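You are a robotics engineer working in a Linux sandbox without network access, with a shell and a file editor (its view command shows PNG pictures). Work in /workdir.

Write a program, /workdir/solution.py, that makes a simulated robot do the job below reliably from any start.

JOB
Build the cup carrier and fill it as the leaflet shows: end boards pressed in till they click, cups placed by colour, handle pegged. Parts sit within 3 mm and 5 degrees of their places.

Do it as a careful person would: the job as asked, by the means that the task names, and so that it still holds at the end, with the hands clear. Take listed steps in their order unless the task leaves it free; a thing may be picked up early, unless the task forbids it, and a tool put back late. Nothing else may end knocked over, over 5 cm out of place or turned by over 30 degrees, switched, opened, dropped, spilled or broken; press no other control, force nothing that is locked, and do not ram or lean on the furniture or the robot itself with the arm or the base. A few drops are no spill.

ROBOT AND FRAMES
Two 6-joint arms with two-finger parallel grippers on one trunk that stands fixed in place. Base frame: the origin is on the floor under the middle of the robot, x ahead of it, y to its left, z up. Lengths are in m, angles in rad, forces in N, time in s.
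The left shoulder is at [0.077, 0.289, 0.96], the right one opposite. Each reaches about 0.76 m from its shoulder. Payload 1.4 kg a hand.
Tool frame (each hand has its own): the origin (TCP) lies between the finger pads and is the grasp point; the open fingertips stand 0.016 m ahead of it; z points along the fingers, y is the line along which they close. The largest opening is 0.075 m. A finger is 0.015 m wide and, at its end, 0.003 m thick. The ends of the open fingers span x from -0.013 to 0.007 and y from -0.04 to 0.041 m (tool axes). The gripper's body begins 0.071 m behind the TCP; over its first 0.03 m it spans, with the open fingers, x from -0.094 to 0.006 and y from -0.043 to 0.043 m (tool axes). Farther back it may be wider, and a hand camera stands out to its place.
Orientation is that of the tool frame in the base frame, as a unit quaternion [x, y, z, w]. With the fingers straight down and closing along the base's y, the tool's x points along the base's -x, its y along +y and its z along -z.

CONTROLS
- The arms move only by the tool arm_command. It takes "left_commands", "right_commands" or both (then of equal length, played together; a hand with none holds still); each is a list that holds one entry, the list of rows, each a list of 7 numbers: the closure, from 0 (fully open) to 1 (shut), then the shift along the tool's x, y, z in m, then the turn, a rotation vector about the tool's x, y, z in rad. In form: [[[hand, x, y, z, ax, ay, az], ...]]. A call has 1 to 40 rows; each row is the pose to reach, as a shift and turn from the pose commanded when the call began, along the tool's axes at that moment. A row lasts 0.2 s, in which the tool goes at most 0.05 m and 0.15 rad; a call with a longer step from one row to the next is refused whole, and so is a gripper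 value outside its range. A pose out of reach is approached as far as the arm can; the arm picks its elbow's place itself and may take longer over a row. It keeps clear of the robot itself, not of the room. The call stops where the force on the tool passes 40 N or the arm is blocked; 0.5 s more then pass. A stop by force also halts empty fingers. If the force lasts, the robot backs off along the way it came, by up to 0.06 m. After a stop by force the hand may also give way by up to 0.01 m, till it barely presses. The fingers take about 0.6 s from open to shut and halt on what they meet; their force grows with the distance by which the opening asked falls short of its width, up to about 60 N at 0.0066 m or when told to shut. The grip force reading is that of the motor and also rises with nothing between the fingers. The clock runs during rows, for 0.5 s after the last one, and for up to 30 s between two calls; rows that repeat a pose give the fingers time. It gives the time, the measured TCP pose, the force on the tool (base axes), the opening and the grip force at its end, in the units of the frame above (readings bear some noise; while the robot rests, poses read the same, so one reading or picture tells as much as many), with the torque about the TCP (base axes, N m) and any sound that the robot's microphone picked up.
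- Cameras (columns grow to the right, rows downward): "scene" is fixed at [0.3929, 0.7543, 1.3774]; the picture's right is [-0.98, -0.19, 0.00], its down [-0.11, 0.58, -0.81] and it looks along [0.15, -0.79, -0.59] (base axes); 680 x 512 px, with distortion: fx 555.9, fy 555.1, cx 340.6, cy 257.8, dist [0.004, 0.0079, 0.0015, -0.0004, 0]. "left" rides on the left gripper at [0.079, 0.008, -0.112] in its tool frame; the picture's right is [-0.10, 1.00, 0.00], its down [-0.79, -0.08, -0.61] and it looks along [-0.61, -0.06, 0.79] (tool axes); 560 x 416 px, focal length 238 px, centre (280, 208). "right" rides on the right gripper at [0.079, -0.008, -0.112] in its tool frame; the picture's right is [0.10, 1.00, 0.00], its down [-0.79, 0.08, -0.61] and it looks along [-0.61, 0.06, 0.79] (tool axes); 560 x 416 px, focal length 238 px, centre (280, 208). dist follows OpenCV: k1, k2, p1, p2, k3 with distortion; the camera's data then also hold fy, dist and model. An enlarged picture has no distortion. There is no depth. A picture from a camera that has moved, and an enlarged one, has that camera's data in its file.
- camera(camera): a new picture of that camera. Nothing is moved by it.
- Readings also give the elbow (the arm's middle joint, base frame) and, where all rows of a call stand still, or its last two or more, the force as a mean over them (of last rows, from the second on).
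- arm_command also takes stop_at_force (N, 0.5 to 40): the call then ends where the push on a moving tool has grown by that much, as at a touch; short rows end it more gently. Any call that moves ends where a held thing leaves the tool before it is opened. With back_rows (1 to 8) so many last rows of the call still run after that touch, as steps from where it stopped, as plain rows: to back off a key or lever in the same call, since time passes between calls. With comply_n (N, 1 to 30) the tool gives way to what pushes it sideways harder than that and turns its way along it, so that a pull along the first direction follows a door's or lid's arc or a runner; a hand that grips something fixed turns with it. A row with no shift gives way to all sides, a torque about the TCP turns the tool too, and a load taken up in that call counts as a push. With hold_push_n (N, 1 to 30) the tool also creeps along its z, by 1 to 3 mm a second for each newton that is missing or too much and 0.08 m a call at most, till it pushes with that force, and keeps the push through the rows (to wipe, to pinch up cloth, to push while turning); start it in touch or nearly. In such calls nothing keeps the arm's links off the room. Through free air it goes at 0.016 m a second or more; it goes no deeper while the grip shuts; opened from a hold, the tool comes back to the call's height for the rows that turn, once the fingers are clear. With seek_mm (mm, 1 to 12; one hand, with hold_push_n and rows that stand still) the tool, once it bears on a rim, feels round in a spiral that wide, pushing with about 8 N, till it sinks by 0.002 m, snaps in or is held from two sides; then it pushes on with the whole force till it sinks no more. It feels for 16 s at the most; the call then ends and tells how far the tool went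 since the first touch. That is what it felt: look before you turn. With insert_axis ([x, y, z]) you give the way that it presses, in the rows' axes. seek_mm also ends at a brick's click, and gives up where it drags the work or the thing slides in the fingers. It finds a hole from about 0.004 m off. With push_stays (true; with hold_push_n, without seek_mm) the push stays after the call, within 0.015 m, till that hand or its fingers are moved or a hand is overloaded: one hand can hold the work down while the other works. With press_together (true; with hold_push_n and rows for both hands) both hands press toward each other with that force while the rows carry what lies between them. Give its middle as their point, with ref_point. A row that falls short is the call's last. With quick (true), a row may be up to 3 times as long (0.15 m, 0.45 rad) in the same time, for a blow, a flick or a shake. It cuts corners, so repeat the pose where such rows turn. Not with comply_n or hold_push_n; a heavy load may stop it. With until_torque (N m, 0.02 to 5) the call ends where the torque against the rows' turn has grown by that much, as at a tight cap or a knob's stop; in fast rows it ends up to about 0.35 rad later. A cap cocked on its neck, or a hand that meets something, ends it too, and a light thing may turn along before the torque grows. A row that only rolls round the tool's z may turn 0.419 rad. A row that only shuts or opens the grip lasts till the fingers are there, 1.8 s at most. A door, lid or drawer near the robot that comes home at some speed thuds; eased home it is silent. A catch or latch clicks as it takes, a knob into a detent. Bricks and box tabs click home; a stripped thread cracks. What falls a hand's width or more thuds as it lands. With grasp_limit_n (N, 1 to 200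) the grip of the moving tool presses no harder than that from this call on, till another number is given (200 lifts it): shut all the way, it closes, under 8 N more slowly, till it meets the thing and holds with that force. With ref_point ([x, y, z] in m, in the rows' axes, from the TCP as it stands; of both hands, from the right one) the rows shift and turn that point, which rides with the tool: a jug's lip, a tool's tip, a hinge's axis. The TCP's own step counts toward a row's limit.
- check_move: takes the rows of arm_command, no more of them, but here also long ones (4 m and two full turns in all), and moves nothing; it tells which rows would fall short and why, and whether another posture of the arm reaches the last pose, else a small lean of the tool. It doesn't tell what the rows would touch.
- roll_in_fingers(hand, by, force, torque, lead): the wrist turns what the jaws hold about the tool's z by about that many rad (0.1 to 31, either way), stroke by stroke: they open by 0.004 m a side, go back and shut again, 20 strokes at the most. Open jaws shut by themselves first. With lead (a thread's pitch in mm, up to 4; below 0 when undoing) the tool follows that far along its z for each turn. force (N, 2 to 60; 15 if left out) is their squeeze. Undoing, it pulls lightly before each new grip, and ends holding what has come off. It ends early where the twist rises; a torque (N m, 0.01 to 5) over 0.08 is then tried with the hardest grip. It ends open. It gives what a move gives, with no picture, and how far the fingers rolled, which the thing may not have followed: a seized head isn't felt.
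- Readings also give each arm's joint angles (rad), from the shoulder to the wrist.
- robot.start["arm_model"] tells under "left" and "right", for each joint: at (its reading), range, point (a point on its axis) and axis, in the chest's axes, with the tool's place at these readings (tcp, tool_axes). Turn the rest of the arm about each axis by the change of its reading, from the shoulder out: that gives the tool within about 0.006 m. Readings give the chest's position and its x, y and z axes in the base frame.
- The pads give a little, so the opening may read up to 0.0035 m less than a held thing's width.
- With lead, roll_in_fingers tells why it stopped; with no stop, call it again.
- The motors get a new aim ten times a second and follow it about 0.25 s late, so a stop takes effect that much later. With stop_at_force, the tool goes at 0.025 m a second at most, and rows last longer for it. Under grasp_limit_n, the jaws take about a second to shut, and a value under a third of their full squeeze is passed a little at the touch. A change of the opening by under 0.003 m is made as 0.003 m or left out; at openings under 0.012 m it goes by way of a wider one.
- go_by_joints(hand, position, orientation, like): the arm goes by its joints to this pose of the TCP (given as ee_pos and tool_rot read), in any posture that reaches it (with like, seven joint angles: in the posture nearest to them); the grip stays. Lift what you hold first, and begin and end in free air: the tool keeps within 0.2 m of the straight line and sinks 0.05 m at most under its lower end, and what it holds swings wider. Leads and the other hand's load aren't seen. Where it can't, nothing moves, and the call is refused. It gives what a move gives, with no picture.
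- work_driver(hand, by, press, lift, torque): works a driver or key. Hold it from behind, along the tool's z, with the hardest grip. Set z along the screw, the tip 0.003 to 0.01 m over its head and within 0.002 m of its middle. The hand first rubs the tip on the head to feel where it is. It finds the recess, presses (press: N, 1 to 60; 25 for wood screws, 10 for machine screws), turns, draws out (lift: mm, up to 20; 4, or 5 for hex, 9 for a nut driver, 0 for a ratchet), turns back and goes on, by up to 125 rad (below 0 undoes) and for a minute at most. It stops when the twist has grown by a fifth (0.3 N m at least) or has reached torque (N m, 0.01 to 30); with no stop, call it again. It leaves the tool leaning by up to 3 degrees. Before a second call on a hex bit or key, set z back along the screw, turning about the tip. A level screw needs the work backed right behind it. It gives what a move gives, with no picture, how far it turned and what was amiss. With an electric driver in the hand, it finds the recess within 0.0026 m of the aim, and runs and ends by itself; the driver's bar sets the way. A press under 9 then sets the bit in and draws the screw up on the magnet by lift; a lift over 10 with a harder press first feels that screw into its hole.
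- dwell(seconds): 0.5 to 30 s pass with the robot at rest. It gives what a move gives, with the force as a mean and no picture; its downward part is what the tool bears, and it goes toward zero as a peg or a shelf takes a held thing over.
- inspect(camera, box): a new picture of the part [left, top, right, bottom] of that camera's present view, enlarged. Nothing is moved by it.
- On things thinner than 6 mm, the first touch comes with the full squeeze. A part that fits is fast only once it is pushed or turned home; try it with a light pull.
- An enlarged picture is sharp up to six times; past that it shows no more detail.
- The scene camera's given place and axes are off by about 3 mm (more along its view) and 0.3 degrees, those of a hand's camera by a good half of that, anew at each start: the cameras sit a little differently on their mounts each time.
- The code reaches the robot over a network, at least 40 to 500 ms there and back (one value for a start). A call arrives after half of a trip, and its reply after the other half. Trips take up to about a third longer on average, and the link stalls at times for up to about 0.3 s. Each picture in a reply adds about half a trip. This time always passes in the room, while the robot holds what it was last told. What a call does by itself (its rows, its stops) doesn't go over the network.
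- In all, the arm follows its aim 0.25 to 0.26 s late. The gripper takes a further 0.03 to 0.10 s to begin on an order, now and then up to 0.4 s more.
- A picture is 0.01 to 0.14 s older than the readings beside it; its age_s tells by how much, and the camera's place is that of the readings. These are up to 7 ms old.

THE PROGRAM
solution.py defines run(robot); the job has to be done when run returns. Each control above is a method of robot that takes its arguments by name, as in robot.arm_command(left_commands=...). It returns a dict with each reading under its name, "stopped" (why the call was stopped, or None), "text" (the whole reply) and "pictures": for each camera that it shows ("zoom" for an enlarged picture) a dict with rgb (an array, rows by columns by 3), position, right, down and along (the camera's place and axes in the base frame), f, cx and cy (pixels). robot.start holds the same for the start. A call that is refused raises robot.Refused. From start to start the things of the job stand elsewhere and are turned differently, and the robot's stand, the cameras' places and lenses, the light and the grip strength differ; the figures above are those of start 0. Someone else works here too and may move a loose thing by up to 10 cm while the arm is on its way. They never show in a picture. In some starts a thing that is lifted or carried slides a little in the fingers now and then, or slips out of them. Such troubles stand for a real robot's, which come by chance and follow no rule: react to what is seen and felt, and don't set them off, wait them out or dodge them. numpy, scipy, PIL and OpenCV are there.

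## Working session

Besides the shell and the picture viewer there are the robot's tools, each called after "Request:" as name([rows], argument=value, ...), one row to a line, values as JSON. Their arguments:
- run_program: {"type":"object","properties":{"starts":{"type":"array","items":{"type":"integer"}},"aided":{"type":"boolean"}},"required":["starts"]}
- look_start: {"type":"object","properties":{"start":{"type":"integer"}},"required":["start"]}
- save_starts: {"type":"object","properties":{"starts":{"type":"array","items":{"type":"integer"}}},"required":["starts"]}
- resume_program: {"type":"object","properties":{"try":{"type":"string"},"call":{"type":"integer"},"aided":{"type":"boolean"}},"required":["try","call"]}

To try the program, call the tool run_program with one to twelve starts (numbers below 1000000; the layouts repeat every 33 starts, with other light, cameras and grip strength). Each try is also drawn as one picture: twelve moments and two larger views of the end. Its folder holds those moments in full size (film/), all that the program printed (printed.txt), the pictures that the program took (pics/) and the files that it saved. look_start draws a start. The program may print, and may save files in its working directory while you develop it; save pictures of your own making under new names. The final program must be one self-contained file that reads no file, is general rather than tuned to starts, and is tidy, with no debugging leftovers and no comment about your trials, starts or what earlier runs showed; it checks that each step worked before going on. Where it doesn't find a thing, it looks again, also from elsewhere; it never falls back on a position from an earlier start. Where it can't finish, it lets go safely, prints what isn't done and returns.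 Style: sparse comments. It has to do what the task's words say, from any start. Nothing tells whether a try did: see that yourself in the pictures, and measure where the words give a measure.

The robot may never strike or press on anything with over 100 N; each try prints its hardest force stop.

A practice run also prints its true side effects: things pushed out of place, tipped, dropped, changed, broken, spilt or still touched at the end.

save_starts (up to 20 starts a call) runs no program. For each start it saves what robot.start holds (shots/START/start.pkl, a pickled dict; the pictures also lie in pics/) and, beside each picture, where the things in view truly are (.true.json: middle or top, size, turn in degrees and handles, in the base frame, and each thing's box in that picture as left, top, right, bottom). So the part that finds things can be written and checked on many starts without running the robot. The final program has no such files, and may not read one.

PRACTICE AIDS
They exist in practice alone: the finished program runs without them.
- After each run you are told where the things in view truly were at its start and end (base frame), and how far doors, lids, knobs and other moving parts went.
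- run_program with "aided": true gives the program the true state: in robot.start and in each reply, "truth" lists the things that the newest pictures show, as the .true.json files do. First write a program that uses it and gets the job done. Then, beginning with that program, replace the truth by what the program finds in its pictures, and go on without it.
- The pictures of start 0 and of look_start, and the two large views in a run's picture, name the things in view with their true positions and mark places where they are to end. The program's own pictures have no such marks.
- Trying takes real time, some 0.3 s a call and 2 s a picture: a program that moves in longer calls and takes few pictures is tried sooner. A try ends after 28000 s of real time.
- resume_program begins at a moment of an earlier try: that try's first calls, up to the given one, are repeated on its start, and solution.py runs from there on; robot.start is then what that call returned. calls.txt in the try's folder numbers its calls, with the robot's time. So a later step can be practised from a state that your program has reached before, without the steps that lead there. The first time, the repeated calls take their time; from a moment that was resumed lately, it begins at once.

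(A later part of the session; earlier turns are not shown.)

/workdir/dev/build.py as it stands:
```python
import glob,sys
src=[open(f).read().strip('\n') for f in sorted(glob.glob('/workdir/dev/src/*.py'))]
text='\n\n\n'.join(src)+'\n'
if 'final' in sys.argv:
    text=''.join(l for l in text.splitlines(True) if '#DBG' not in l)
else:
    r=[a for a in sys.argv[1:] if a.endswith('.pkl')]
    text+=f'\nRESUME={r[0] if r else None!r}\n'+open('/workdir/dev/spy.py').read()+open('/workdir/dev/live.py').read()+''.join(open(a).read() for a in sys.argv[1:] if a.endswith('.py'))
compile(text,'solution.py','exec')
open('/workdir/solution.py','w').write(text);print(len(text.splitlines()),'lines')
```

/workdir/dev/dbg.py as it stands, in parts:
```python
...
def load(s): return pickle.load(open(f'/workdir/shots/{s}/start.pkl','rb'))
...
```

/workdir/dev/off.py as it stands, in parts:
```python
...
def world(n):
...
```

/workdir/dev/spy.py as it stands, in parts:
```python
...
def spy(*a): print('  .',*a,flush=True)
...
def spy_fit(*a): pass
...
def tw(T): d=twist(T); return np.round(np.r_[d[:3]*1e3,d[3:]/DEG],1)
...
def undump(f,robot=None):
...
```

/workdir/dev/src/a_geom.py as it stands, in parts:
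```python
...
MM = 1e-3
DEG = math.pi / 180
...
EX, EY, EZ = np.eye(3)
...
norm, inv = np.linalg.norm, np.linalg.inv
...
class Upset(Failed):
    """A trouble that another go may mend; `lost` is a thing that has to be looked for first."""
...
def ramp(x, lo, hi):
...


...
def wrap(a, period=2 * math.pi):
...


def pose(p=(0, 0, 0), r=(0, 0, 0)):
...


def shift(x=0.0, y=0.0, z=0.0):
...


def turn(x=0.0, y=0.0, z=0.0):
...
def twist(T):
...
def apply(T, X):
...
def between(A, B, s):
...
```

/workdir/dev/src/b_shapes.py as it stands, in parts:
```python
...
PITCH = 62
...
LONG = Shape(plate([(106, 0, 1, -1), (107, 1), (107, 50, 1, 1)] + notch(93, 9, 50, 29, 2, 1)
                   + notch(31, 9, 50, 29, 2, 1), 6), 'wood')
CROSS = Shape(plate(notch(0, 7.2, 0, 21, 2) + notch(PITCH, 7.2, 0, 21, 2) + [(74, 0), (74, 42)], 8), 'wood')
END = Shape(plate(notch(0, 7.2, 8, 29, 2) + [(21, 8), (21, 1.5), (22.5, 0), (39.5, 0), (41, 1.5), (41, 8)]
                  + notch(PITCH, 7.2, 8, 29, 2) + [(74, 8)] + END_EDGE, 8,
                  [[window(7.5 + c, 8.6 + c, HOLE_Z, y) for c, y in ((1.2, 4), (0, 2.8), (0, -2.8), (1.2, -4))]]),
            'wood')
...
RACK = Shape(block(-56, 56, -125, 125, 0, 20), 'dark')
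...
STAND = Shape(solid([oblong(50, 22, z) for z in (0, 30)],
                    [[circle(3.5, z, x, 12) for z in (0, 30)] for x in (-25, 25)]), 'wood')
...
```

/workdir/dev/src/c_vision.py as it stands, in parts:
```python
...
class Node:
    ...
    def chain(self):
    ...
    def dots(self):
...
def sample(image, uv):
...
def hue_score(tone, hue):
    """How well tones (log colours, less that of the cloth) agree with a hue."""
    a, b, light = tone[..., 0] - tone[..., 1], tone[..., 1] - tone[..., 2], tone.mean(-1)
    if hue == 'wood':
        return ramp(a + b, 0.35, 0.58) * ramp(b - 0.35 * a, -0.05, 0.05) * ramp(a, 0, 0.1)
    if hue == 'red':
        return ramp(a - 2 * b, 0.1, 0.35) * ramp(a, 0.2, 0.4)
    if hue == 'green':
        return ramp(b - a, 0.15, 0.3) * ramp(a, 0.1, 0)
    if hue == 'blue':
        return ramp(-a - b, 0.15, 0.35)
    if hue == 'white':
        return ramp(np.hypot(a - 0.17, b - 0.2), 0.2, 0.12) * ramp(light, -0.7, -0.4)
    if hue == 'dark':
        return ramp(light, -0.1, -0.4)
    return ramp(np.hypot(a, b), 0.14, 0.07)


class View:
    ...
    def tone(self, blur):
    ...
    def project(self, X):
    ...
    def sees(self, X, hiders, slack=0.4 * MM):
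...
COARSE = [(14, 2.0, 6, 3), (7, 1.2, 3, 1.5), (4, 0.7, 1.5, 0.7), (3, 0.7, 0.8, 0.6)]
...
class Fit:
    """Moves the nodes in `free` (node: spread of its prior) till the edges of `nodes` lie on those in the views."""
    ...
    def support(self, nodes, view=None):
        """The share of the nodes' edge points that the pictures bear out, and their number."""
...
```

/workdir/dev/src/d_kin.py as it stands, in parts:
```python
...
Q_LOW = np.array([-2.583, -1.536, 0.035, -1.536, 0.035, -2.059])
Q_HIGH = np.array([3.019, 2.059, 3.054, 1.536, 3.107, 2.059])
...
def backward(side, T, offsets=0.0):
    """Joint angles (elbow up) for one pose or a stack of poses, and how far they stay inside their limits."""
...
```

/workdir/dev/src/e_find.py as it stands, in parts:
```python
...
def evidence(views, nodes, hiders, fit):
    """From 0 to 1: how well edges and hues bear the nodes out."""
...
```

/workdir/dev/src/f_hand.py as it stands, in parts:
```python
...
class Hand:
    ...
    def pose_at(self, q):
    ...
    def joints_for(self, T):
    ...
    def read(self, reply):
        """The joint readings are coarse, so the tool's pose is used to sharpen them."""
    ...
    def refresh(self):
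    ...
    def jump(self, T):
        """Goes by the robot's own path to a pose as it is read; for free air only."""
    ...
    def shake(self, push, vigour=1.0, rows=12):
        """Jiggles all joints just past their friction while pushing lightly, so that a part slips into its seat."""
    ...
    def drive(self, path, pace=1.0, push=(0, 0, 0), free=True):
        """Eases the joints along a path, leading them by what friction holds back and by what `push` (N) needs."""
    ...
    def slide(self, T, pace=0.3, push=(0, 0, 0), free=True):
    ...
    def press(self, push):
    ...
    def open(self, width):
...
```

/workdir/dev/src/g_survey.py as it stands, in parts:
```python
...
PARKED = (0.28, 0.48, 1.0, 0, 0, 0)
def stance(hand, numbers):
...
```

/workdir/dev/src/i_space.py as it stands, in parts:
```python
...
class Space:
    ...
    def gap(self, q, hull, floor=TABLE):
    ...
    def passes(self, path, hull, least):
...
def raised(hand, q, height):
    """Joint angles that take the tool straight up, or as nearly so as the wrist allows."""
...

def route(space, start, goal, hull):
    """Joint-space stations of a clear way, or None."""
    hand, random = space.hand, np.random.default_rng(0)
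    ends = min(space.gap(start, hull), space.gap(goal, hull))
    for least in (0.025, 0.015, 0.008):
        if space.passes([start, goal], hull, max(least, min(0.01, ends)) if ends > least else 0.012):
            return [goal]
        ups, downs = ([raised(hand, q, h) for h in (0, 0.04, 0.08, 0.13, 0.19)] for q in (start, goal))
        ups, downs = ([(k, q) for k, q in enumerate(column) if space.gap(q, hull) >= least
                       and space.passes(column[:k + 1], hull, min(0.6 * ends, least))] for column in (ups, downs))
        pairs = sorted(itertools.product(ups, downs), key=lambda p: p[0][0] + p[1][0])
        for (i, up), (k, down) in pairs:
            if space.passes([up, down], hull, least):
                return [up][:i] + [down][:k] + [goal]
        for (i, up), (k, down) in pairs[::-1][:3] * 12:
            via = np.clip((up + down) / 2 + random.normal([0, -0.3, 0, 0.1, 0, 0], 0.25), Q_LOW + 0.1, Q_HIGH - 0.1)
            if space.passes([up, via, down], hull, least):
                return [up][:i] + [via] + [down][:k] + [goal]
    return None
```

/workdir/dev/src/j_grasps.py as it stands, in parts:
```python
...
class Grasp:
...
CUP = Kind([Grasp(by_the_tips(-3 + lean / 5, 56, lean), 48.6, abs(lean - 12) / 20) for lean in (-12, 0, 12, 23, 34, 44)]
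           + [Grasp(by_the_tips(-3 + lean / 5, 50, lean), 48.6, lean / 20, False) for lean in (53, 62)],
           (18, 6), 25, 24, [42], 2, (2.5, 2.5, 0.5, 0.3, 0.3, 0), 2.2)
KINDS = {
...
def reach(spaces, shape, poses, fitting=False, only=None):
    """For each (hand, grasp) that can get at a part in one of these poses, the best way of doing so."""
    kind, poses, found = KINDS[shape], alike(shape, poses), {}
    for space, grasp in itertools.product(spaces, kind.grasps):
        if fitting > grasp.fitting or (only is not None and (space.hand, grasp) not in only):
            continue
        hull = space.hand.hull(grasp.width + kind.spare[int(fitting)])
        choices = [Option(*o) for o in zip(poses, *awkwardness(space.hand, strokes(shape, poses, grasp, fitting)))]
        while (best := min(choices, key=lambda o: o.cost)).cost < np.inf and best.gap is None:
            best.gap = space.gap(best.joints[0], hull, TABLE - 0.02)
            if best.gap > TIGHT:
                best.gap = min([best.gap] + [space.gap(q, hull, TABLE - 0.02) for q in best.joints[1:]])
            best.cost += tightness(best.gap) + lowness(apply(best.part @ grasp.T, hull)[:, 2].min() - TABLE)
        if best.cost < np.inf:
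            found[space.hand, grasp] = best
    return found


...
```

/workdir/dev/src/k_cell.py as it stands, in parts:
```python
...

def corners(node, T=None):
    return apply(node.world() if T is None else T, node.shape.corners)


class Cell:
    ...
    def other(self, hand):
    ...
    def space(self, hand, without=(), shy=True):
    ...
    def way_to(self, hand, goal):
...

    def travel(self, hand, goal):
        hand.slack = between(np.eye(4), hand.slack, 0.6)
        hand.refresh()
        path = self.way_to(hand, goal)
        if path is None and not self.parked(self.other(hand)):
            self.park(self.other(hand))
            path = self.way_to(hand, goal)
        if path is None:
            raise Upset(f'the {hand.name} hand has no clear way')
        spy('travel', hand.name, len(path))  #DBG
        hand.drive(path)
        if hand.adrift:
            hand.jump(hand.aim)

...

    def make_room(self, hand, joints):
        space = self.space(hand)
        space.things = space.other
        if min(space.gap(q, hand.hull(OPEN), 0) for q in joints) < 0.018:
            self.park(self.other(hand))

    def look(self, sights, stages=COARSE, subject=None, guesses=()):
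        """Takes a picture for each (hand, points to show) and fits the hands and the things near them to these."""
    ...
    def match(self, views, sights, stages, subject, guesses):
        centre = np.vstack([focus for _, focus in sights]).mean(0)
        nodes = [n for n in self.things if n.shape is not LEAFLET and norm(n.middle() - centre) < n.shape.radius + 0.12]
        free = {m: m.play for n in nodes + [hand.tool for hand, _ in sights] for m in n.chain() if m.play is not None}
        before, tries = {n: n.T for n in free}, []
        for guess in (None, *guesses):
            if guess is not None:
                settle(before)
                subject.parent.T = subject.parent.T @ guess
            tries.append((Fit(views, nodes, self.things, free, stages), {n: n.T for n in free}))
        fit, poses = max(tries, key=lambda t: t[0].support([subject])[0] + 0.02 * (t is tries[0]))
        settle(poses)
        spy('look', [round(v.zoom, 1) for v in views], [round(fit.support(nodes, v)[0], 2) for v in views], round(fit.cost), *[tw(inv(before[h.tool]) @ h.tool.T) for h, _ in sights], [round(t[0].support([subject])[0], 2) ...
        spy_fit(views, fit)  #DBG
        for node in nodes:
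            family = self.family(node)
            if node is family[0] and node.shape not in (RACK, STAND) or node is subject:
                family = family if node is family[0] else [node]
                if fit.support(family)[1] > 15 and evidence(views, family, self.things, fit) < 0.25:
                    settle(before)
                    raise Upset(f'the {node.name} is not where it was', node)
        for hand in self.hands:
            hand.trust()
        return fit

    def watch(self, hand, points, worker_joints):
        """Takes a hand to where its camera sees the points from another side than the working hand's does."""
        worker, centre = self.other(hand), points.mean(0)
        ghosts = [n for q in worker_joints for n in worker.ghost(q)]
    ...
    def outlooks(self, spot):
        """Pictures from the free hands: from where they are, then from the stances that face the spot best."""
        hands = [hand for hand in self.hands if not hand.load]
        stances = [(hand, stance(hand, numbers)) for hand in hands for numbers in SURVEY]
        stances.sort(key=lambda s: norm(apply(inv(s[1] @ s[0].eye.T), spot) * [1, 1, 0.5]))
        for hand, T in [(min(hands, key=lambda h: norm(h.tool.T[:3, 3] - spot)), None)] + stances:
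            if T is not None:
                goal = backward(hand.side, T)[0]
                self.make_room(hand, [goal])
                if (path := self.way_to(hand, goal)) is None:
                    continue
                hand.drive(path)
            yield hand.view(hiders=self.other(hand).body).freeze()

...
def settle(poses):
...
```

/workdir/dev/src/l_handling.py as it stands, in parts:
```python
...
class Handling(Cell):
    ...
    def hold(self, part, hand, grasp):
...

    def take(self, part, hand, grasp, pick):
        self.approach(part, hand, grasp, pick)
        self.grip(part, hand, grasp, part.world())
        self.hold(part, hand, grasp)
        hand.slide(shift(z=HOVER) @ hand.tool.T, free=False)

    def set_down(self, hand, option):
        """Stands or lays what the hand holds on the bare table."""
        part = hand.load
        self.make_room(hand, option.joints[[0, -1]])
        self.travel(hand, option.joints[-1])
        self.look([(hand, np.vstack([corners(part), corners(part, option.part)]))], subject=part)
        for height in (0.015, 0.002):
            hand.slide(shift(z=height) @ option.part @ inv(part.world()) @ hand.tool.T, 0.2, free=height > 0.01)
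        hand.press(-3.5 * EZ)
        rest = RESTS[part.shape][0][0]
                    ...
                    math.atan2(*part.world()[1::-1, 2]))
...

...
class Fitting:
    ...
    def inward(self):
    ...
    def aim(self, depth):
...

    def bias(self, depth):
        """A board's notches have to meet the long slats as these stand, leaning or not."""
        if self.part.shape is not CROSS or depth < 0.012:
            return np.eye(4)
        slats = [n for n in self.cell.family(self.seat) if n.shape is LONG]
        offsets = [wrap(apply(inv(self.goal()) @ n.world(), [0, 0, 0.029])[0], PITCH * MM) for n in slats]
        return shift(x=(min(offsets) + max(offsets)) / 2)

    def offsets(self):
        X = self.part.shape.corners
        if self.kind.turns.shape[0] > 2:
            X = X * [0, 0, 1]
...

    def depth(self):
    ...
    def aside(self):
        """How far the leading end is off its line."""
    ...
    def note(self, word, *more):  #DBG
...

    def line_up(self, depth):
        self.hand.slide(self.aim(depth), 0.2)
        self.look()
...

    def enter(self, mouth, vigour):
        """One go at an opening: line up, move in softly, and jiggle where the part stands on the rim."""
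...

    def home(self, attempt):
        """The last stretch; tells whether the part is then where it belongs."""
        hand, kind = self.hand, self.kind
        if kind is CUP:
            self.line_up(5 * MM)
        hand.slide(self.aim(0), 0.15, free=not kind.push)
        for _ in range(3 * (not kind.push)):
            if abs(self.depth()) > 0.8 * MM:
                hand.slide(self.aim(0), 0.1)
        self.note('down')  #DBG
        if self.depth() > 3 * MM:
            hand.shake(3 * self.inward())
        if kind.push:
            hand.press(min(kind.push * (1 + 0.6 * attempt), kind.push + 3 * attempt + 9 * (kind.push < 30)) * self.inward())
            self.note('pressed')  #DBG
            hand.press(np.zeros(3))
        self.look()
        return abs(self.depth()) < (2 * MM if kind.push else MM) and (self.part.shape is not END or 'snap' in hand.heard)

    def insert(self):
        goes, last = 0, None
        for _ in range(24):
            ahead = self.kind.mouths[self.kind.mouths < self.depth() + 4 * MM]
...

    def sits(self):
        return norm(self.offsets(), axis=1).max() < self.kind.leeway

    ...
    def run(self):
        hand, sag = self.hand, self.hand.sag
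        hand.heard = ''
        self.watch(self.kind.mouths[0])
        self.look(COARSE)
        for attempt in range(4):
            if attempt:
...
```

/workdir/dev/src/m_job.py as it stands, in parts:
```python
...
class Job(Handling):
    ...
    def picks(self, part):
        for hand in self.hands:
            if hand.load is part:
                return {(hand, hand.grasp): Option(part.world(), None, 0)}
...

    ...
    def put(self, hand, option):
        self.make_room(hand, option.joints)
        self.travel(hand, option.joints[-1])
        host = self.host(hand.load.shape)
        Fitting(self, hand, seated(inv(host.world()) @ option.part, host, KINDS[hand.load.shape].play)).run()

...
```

View /workdir/dev/v/a.png

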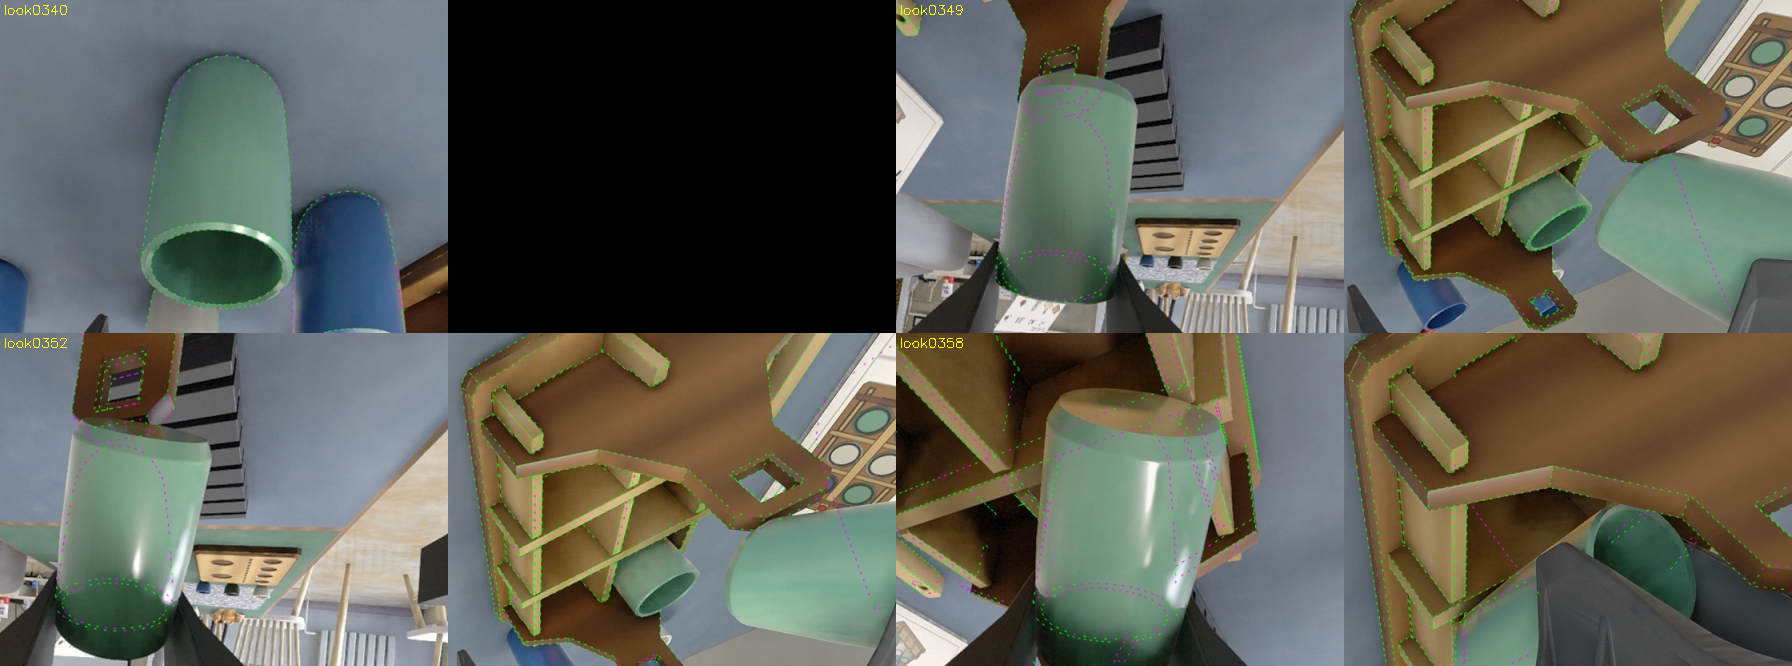

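```bash
cd /workdir/dev; cat > t41.py <<'E'
exec(open('dbg.py').read())
job,views,*_=undump('../runs/019_start12/look0349.pkl')
h=job.hands[1];L=job.hands[0]
L.q=np.array([-0.6033,0.1758,1.5491,1.4076,1.5739,-0.6028]);L.refresh()
h.q=np.array([ 0.0557,0.0268,2.4269,0.1798,1.3415,-0.4273]);h.refresh()
goal=np.array([ 0.7932,0.5256,1.5993,0.4868,1.3725,-0.343 ])
path=job.way_to(h,goal);print(np.array(path))
hull=np.vstack([h.hull(h.width), apply(inv(h.tool.T), h.load.dots())]);sp=job.space(h)
P=[h.q]+path
Lp=inv(h.tool.T)@h.load.world()
for a,b in zip(P,P[1:]):
    for s in np.linspace(0,1,11):
        q=a+s*(b-a);T=h.pose_at(q);print(round(s,1),T[:3,3],(T@Lp)[:3,3],round(math.acos((T@Lp)[2,2])/DEG),round(sp.gap(q,hull)*1e3,1))
E
python t41.py; ls ../runs/019_start12/ | grep -v look; ls ../runs/019_start12/film
```

```text
[[ 0.0549 -0.0669  2.3329  0.3677  1.3411 -0.428 ]
 [ 0.7889  0.6121  0.6824  1.318   1.3703 -0.3468]
 [ 0.7932  0.5256  1.5993  0.4868  1.3725 -0.343 ]]
0.0 [ 0.3714 -0.258   0.8451] [ 0.3746 -0.256   0.7722] 1 30.0
0.1 [ 0.3718 -0.258   0.849 ] [ 0.3749 -0.256   0.7761] 1 30.0
0.2 [ 0.372  -0.258   0.8529] [ 0.3752 -0.256   0.78  ] 1 30.0
0.3 [ 0.3722 -0.258   0.8569] [ 0.3754 -0.256   0.7839] 1 30.0
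0.4 [ 0.3723 -0.258   0.8608] [ 0.3755 -0.256   0.7879] 1 30.0
0.5 [ 0.3724 -0.258   0.8648] [ 0.3755 -0.2559  0.7919] 1 30.0
0.6 [ 0.3723 -0.258   0.8688] [ 0.3755 -0.256   0.7959] 1 30.0
0.7 [ 0.3722 -0.258   0.8729] [ 0.3754 -0.256   0.7999] 1 30.0
0.8 [ 0.372  -0.258   0.8769] [ 0.3752 -0.256   0.804 ] 1 30.0
0.9 [ 0.3718 -0.258   0.881 ] [ 0.3749 -0.256   0.8081] 1 30.0
1.0 [ 0.3714 -0.258   0.8851] [ 0.3746 -0.256   0.8122] 1 30.0
0.0 [ 0.3714 -0.258   0.8851] [ 0.3746 -0.256   0.8122] 1 30.0
0.1 [ 0.395  -0.2315  0.908 ] [ 0.398  -0.2292  0.8351] 1 30.0
0.2 [ 0.4141 -0.2017  0.9305] [ 0.4169 -0.1991  0.8575] 1 30.0
0.3 [ 0.4282 -0.1693  0.9523] [ 0.4308 -0.1666  0.8794] 1 30.0
0.4 [ 0.437  -0.1353  0.9733] [ 0.4394 -0.1323  0.9004] 1 30.0
0.5 [ 0.4404 -0.1003  0.9932] [ 0.4425 -0.0971  0.9203] 1 30.0
0.6 [ 0.4381 -0.0653  1.0119] [ 0.44   -0.0619  0.939 ] 1 30.0
0.7 [ 0.4305 -0.031   1.0291] [ 0.432  -0.0275  0.9562] 1 30.0
0.8 [0.4175 0.0017 1.0447] [0.4188 0.0053 0.9718] 1 30.0
0.9 [0.3997 0.032  1.0584] [0.4006 0.0358 0.9855] 1 30.0
1.0 [0.3773 0.0593 1.0701] [0.3779 0.0632 0.9972] 1 30.0
0.0 [0.3773 0.0593 1.0701] [0.3779 0.0632 0.9972] 1 30.0
0.1 [0.3826 0.0648 1.0528] [0.3832 0.0687 0.9798] 1 30.0
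0.2 [0.3868 0.069  1.0347] [0.3874 0.0729 0.9617] 1 30.0
0.3 [0.3898 0.0722 1.016 ] [0.3904 0.0761 0.9431] 1 30.0
0.4 [0.3917 0.0741 0.9968] [0.3922 0.0779 0.9239] 1 30.0
0.5 [0.3923 0.0747 0.9773] [0.3929 0.0786 0.9044] 1 30.0
0.6 [0.3917 0.0741 0.9577] [0.3923 0.078  0.8848] 1 10.6
0.7 [0.3899 0.0723 0.938 ] [0.3905 0.0762 0.8651] 1 0.7
0.8 [0.3869 0.0692 0.9184] [0.3875 0.0731 0.8455] 1 0.6
0.9 [0.3827 0.0649 0.8991] [0.3833 0.0688 0.8261] 1 0.7
1.0 [0.3773 0.0593 0.8801] [0.3779 0.0632 0.8072] 1 2.5
calls.txt
ck0032.pkl
ck0068.pkl
ck0103.pkl
ck0133.pkl
ck0168.pkl
ck0186.pkl
ck0219.pkl
ck0261.pkl
ck0304.pkl
ck0335.pkl
ck0376.pkl
film
film.png
find0378.pkl
find0380.pkl
find0383.pkl
find0385.pkl
find0387.pkl
find0389.pkl
find0391.pkl
find0393.pkl
find0395.pkl
find0397.pkl
find0399.pkl
find0401.pkl
find0403.pkl
find0405.pkl
find0407.pkl
log.txt
moves.pkl
pics
printed.txt
solution.py
00_0s.png
01_22s.png
02_66s.png
03_105s.png
04_136s.png
05_174s.png
06_224s.png
07_278s.png
08_348s.png
09_487s.png
10_604s.png
11_730s.png
```

```bash
cd /workdir/dev; mkdir -p bak/r019 && cp src/*.py bak/r019/; cat > ed.py <<'E'
import sys
def rep(f,a,b,n=1):
    p='/workdir/dev/src/'+f;s=open(p).read()
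    assert s.count(a)>=1,(f,a)
    assert n==0 or s.count(a)==n,(f,a,s.count(a))
    open(p,'w').write(s.replace(a,b))
def cut(f,a,z,b):
    "replace from the start of a up to (not including) z; z=None: to the end"
    p='/workdir/dev/src/'+f;s=open(p).read()
    assert s.count(a)==1,(f,a,s.count(a))
    i=s.index(a);j=len(s) if z is None else s.index(z,i+1)
    open(p,'w').write(s[:i]+b+s[j:])
E
cat > e1.py <<'E'
from ed import *
cut('i_space.py','def route(',None,'''def route(space, start, goal, hull):
    """A clear way as up to three legs of joint-space stations (up, across, down), or None."""
    random, ends = np.random.default_rng(0), min(space.gap(start, hull), space.gap(goal, hull))
    columns = [[q] + [raised(space.hand, q, h) for h in (0.035, 0.07, 0.11, 0.15, 0.2)] for q in (start, goal)]
    for least in (0.025, 0.015, 0.008):
        if space.passes([start, goal], hull, least if ends > least else 0.012):
            return [], [goal], []
        ups, downs = ([column[:k + 1] for k, q in enumerate(column) if space.gap(q, hull) >= least
                       and space.passes(column[:k + 1], hull, min(0.6 * ends, least))] for column in columns)
        pairs = sorted(itertools.product(ups, downs), key=lambda p: len(p[0]) + len(p[1]))
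        for k, (up, down) in enumerate(pairs + pairs[::-1][:3] * 12):
            via = (up[-1] + down[-1]) / 2 + (k >= len(pairs)) * random.normal([0, -0.3, 0, 0.1, 0, 0], 0.25)
            across = [np.clip(via, Q_LOW + 0.03, Q_HIGH - 0.03), down[-1]]
            if space.passes([up[-1], *across], hull, least):
                return up[1:], across, down[-2::-1]
    return None
''')
cut('k_cell.py','    def travel(','    def make_room','''    def follow(self, hand, legs):
        for leg, pace in zip(legs, (0.6, 1, 0.45)):
            if leg:
                start = hand.q
                hand.drive(leg, pace)
                if norm(hand.tool.T[:3, 3] - hand.pose_at(leg[-1])[:3, 3]) > 0.025:
                    hand.drive(leg[-2::-1] + [start], 0.5)
                    raise Upset(f'the {hand.name} hand was held up on its way')
        if hand.adrift:
            hand.jump(hand.aim)

    def travel(self, hand, goal):
        hand.slack = between(np.eye(4), hand.slack, 0.6)
        hand.refresh()
        legs = self.way_to(hand, goal)
        if legs is None and not self.parked(self.other(hand)):
            self.park(self.other(hand))
            legs = self.way_to(hand, goal)
        if legs is None:
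            raise Upset(f'the {hand.name} hand has no clear way')
        spy('travel', hand.name, [len(leg) for leg in legs])  #DBG
        self.follow(hand, legs)

    def parked(self, hand):
        return norm(hand.tool.T[:3, 3] - stance(hand, PARKED)[:3, 3]) < 0.04

    def park(self, hand):
        if not self.parked(hand):
            legs = self.way_to(hand, backward(hand.side, stance(hand, PARKED))[0])
            if legs is None:
                raise Upset(f'the {hand.name} hand has no clear way back')
            self.follow(hand, legs)

''')
rep('k_cell.py','''                if (path := self.way_to(hand, goal)) is None:
                    continue
                hand.drive(path)
''','''                if (legs := self.way_to(hand, goal)) is None:
                    continue
                self.follow(hand, legs)
''')
cut('k_cell.py','        before, tries =','        for hand in self.hands:\n            hand.trust','''        before, tries = {n: n.T for n in free}, []
        held = any(hand.load is subject for hand in self.hands)
        for guess in (None, *guesses, *SWINGS * held):
            if guess is not None:
                if len(tries) > len(guesses) and tries[0][0].support([subject])[0] > 0.55:
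                    break
                settle(before)
                subject.parent.T = subject.parent.T @ guess
            priors = {subject.parent: subject.parent.T} if len(tries) > len(guesses) else None
            tries.append((Fit(views, nodes, self.things, free, stages, priors), {n: n.T for n in free}))
        fit, poses = max(tries, key=lambda t: t[0].support([subject])[0] + (0.02 + 0.1 * held) * (t is tries[0]))
        settle(poses)
        spy('look', [round(v.zoom, 1) for v in views], [round(fit.support(nodes, v)[0], 2) for v in views], round(fit.cost), *[tw(inv(before[h.tool]) @ h.tool.T) for h, _ in sights], [round(t[0].support([subject])[0], 2) for t in tries])  #DBG
        spy_fit(views, fit)  #DBG
        for node in nodes:
            family = self.family(node)
            if node is family[0] and node.shape not in (RACK, STAND) and node.chain()[-1].name == 'foot':
                astray = fit.support(family)[1] > 15 and evidence(views, family, self.things, fit) < 0.25
            else:
                astray = node is subject and fit.support([node])[1] > 15 and fit.support([node])[0] < 0.3
            if astray:
                settle(before)
                raise Upset(f'the {node.name} is not where it was', None if held and node is subject else node)
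''')
rep('k_cell.py','''def corners(node''','''SWINGS = [shift(z=0.01) @ turn(y=a * DEG) @ shift(z=-0.01) for a in (-10, 10, -22, 22, -38, 38)]


def corners(node''')
rep('j_grasps.py','''    for space, grasp in itertools.product(spaces, kind.grasps):
''','''    for space, grasp in [(s, g) for s in spaces for g in dict.fromkeys(kind.grasps + [s.hand.grasp] * bool(s.hand.load))]:
''')
rep('j_grasps.py','(18, 6), 25, 24, [42], 2,','(18, 6), 25, 24, [42], 0,')
rep('l_handling.py','''    def take(self, part''','''    def check_hold(self, hand):
        """Where a look has shown that the part slid in the fingers, the plan has to be made anew."""
        part, slid = hand.load, twist(hand.load.parent.T)
        if norm(slid[:3]) > 8 * MM or norm(slid[3:]) > 8 * DEG:
            self.hold(part, hand, Grasp(inv(part.parent.T @ part.T), hand.grasp.width / MM, 2, hand.grasp.fitting))
            raise Upset(f'the {part.name} slid in the fingers')

    def take(self, part''')
rep('l_handling.py','''corners(part, option.part)]))], subject=part)
''','''corners(part, option.part)]))], subject=part)
        self.check_hold(hand)
''')
cut('l_handling.py','    def bias(','    def offsets','''    def bias(self, depth):
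        """A cup comes down well clear of the end board; a cross slat has to meet the long slats as these stand."""
        if self.kind is CUP and depth > 0.055:
            return pose(self.seat.seat[:3, :3].T @ (-0.11 * self.seat.seat[0, 3] * EX))
        if self.part.shape is not CROSS or depth < 0.012:
            return np.eye(4)
        slats = [n for n in self.cell.family(self.seat) if n.shape is LONG]
        offsets = [wrap(apply(inv(self.goal()) @ n.world(), [0, 0, 0.029])[0], PITCH * MM) for n in slats]
        return shift(x=(min(offsets) + max(offsets)) / 2)

''')
cut('l_handling.py','    def line_up(','    def enter','''    def close_in(self, depth, aside, along, goes):
        """Small moves scatter, so they are repeated till the readings are near enough."""
        for _ in range(goes):
            if self.aside() < aside * MM and abs(self.depth() - depth) < along * MM:
                break
            self.hand.slide(self.aim(depth), 0.15)
            self.note('again')  #DBG

    def line_up(self, depth):
        self.hand.slide(self.aim(depth), 0.2)
        self.look()
        self.close_in(depth, 1.4, 3, 2)

''')
cut('l_handling.py','    def home(','    def insert','''    def home(self, attempt):
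        """The last stretch; tells whether the part is then where it belongs."""
        hand, kind = self.hand, self.kind
        if kind is CUP:
            self.line_up(4 * MM)
            self.close_in(0.3 * MM, 0.9, 1.2, 8)
            self.look()
            return self.aside() < (1.3 + 0.3 * attempt) * MM and self.depth() < 2 * MM
        hand.slide(self.aim(0), 0.15, free=not kind.push)
        self.note('down')  #DBG
        if self.depth() > 3 * MM:
            hand.shake(3 * self.inward())
        if kind.push:
            hand.press(min(kind.push * (1 + 0.6 * attempt), kind.push + 3 * attempt + 9 * (kind.push < 30)) * self.inward())
            self.note('pressed')  #DBG
            hand.press(np.zeros(3))
        else:
            self.close_in(0, 3, 0.7, 6)
        self.look()
        return abs(self.depth()) < (2 * MM if kind.push else MM) and (self.part.shape is not END or 'snap' in hand.heard)

''')
rep('l_handling.py','''        return norm(self.offsets(), axis=1).max() < self.kind.leeway''','''        offsets = self.offsets()
        if self.part.shape is LONG:
            offsets[:, :2] -= offsets[::2, :2].mean(0)
        return norm(offsets, axis=1).max() < self.kind.leeway''')
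rep('l_handling.py','''        hand, sag = self.hand, self.hand.sag
        hand.heard = ''
        self.watch(self.kind.mouths[0])
        self.look(COARSE)
''','''        hand = self.hand
        self.cell.travel(hand, hand.joints_for(self.aim(self.kind.mouths[0] + 0.02))[0])
        hand.heard, sag = '', hand.sag
        self.watch(self.kind.mouths[0])
        self.look(COARSE)
        self.cell.check_hold(hand)
''')
rep('m_job.py','''        self.travel(hand, option.joints[-1])
        host =''','''        host =''')
E
python e1.py && grep -n "def corners" -B4 src/k_cell.py | head; sed -n 1,200p off2.py | head -70
```

```text
2-
3-SWINGS = [shift(z=0.01) @ turn(y=a * DEG) @ shift(z=-0.01) for a in (-10, 10, -22, 22, -38, 38)]
4-
5-
6:def corners(node, T=None):
from off import *
VERB=len(sys.argv)>2
if not VERB: spy=lambda *a:None;import dbg;dbg.spy=spy
class Dry(Job):
    def go(s,hand,q):
        s.make_room(hand,[q]);p=s.way_to(hand,q)
        if p is None: s.park(s.other(hand));p=s.way_to(hand,q)
        if p is None: s.out+='(noway)'
        hand.q=hand.goal=q;hand.refresh()
    def park(s,h): h.q=h.goal=backward(h.side,stance(h,PARKED))[0];h.refresh()
    def take(s,part,hand,grasp,pick):
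        hand.width=grasp.width+KINDS[part.shape].spare[0];s.go(hand,pick.joints[-1]);s.c=pick.cost+grasp.cost;s.hold(part,hand,grasp);hand.width=grasp.width
    def put(s,hand,o):
        s.go(hand,o.joints[-1]);p=hand.load;host=s.host(p.shape);p.parent=seated(inv(host.world())@o.part,host,KINDS[p.shape].play);p.T=np.eye(4);hand.load=None
        s.out+=f' {p.name}{hand.name[0]}{s.c+o.cost:.0f}'
    def set_down(s,hand,o):
        s.go(hand,o.joints[-1]);p=hand.load;rest=RESTS[p.shape][0][0]
        p.parent=Node('foot',T=flat(*o.part[:2,3],yaw_of(o.part) if p.shape is not PEG else math.atan2(*o.part[1::-1,2])),play=LOOSE);p.T=rest;hand.load=None
        s.out+=f' ~{p.name}{hand.name[0]}{s.c+o.cost:.0f}'
    def drag(s,handle,hand,grasp,pick,st):
        s.go(hand,pick.joints[-1]);hand.q=hand.joints_for(shift(z=HOVER)@st[-1]@inv(st[0])@pick.part@grasp.T)[0];hand.refresh()
        s.base.parent.T=st[-1];s.out+=f' [{st[-1][0,3]:.2f},{st[-1][1,3]:.2f},{wrap(yaw_of(st[-1])/DEG-90,180)+90:.0f}]'
    def rake(s,bar,hand,joints,T):
        s.go(hand,joints[0]);hand.q=joints[-1];hand.refresh();bar.parent.T=T@inv(bar.T);s.out+=' RAKE'+hand.name[0]
def dry(n):
    H,S=world(n);J=Dry.__new__(Dry);J.hands=H;J.things=S.things;J.base=S.base;J.bar=S.bar
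    E=pickle.load(open('env.pkl','rb'))[n];J.bounds=E['bounds'];J.things.append(loose('leaflet',LEAFLET,E['leaflet']))
    if E['stand'] is not None: J.things.append(loose('stand',STAND,E['stand']))
    if os.path.exists(f'st{n}.pkl'):
        for p,T in zip(S.pegs,[T for k,T in pickle.load(open(f'st{n}.pkl','rb'))['T'] if k=='peg']): p.T=RESTS[PEG][int(T[2,2]>.5)][0];p.parent.T=T@inv(p.T)
    J.steps=[S.plates[:3],S.plates[3:5],S.plates[5:],S.cups,[S.bar],S.pegs];B=S.base.world()
    J.out=f'{n:2d} [{B[0,3]:.2f},{B[1,3]:.2f},{wrap(yaw_of(B)/DEG-90,180)+90:.0f}]';t=time.time()
    try: J.work()
    except Failed as e: J.out+=' FAILED '+str(e)
    print(J.out,f'({time.time()-t:.0f}s)',flush=True);return J
if __name__=='__main__':
    for n in eval(sys.argv[1]): dry(n)
```

```bash
cd /workdir/dev; grep -n "UPSET" ../runs/019_start{1,14}/log.txt; cat > t42.py <<'E'
exec(open('dbg.py').read())
spy=lambda *a:None
for run in ('019_start14','019_start1'):
  for f in sorted(glob.glob(f'../runs/{run}/look0[34]*.pkl')):
    job,views,sights,stages,subject,guesses=undump(f)
    if subject.shape.hue!='blue': continue
    for v in views:
        T,s=subject.world(),subject.shape
        X=apply(T,s.dots+.5*MM*s.facing);ok=v.sees(X,job.things)&(((v.eye.world()[:3,3]-X)*(s.facing@T[:3,:3].T)).sum(1)>0)
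        if ok.sum()<20: continue
        t=sample(v.tone(.7),v.project(X[ok]));m=np.median(t,0)
        print(f[-20:],ok.sum(),np.exp(v.cloth)-14,'rgb',np.exp(m+v.cloth)-14,'a,b',round(m[0]-m[1],2),round(m[1]-m[2],2),round(hue_score(t,'blue').mean(),2))
E
python t42.py
```

```text
../runs/019_start1/log.txt:304:388 720s UPSET the blue cup is not where it was
../runs/019_start14/log.txt:240:304 477s UPSET the blue cup is not where it was
start14/look0304.pkl 733 [69. 80. 95.] rgb [ 7.9673  6.5976 14.5545] a,b 0.19 -0.18 0.18
start14/look0304.pkl 579 [ 75.  87. 103.] rgb [22.0089 30.4023 54.8737] a,b -0.08 -0.29 0.5
_start1/look0352.pkl 875 [63. 74. 84.] rgb [ 9.4254 27.3161 50.9591] a,b -0.43 -0.34 0.72
_start1/look0354.pkl 853 [63. 74. 84.] rgb [27.6309 42.7604 60.399 ] a,b -0.18 -0.16 0.67
_start1/look0363.pkl 723 [63. 74. 84.] rgb [ 8.2212 10.5706 18.3565] a,b 0.03 -0.17 0.35
_start1/look0363.pkl 649 [ 79.  91. 104.] rgb [39.5622 56.8686 82.7225] a,b -0.16 -0.19 0.52
_start1/look0366.pkl 639 [63. 74. 84.] rgb [ 2.8743  6.7293 16.4846] a,b -0.07 -0.28 0.33
_start1/look0366.pkl 657 [ 79.  91. 104.] rgb [30.891  40.3791 63.2749] a,b -0.07 -0.23 0.46
_start1/look0372.pkl 459 [63. 74. 84.] rgb [ 1.961   4.3498 11.3563] a,b -0.01 -0.22 0.3
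_start1/look0372.pkl 387 [ 79.  91. 104.] rgb [22.6021 27.3244 40.8141] a,b 0.0 -0.17 0.35
_start1/look0379.pkl 430 [63. 74. 84.] rgb [ 2.0778  4.9159 13.1321] a,b -0.03 -0.25 0.43
_start1/look0379.pkl 348 [ 79.  91. 104.] rgb [26.3297 29.1086 40.2431] a,b 0.05 -0.11 0.29
_start1/look0384.pkl 588 [63. 74. 84.] rgb [ 2.7193  6.473  13.6007] a,b -0.07 -0.19 0.38
_start1/look0384.pkl 357 [ 79.  91. 104.] rgb [33.54   39.8749 59.9978] a,b -0.0 -0.2 0.43
_start1/look0388.pkl 426 [63. 74. 84.] rgb [ 2.4291  4.7211 11.7267] a,b 0.0 -0.21 0.3
_start1/look0388.pkl 352 [ 79.  91. 104.] rgb [21.7468 26.587  35.3867] a,b -0.01 -0.08 0.3
```

```bash
cd /workdir/dev; python - <<'E'
from ed import *
rep('c_vision.py',"        return ramp(-a - b, 0.15, 0.35)\n","        return np.maximum(ramp(-a - b, 0.15, 0.35), ramp(-b, 0.02, 0.14) * ramp(light, -0.4, -0.8))\n")
E
python t42.py | awk '{print $NF}' | tr '\n' ' '
cat > exp_multi.py <<'E'
E
sed -n 1,30p live.py >/dev/null; python build.py /workdir/runs/019_start14/ck0288.pkl
```

```text
0.47 0.62 0.79 0.72 0.56 0.54 0.63 0.55 0.69 0.6 0.73 0.53 0.57 0.5 0.64 0.54 2010 lines
```

Request:
resume_program(try="019_start14", call=288)

```text
start 14: the program ran to its end; ended at 1150 s after 400 calls; force stops 0; side effects: cc peg0 is still touched; picture: runs/020_start14/film.png
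truly, at the start (base frame, m): carrier base middle [0.365, 0.032, 0.737], turned -45.0 degrees; long slat middle [0.336, 0.288, 0.761], turned 3.0 degrees; long slat middle [0.338, 0.252, 0.761], turned 3.0 degrees; long slat middle [0.339, 0.216, 0.761], turned 3.0 degrees; cross slat middle [0.332, 0.36, 0.757], turned -87.0 degrees; cross slat middle [0.334, 0.324, 0.757], turned -87.0 degrees; tall tea cup middle [0.317, -0.166, 0.766], turned -15.0 degrees; tall tea cup middle [0.33, -0.239, 0.766], turned -92.0 degrees; tall tea cup middle [0.238, -0.181, 0.766], turned 62.0 degrees; tall tea cup middle [0.465, -0.147, 0.766], turned 2.0 degrees; tall tea cup middle [0.395, -0.157, 0.766], turned -13.0 degrees; tall tea cup middle [0.471, -0.237, 0.766], turned 4.0 degrees; handle bar middle [0.623, -0.246, 0.738], turned 68.0 degrees; handle peg middle [0.297, -0.383, 0.737], turned -13.0 degrees; handle peg middle [0.485, -0.362, 0.737], turned 43.0 degrees; end board middle [0.329, 0.432, 0.805], turned -87.0 degrees
truly, at the end (base frame, m): carrier base middle [0.363, 0.034, 0.737], turned -105.0 degrees; long slat middle [0.303, 0.051, 0.761], turned -105.0 degrees; long slat middle [0.363, 0.034, 0.761], turned -105.0 degrees; long slat middle [0.423, 0.018, 0.761], turned -105.0 degrees; cross slat middle [0.355, 0.004, 0.765], turned 75.0 degrees; cross slat middle [0.37, 0.064, 0.765], turned -105.0 degrees; tall tea cup middle [0.376, -0.031, 0.78], turned 13.0 degrees; tall tea cup middle [0.346, 0.102, 0.78], turned -151.0 degrees; tall tea cup middle [0.333, 0.044, 0.78], turned 45.0 degrees; tall tea cup middle [0.394, 0.028, 0.78], turned 21.0 degrees; tall tea cup middle [0.408, 0.088, 0.78], turned -104.0 degrees; tall tea cup middle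 [0.317, -0.016, 0.78], turned 108.0 degrees; handle bar middle [0.367, 0.067, 0.846], turned 70.0 degrees; handle peg middle [0.397, 0.14, 0.906], turned 100.0 degrees; handle peg middle [0.485, -0.362, 0.737], turned 43.0 degrees; end board middle [0.387, 0.124, 0.806], turned 75.0 degrees
the white cup is not where it was
the peg does not go in
the right hand was held up on its way
the right arm was stopped: stopped in row 12 (right hand): the arm was blocked (hand on something outside); the commanded pose is now the measured one
the right hand was held up on its way
the peg slid in the fingers
the peg does not go in
EXC Failed('the peg is out of reach')
```

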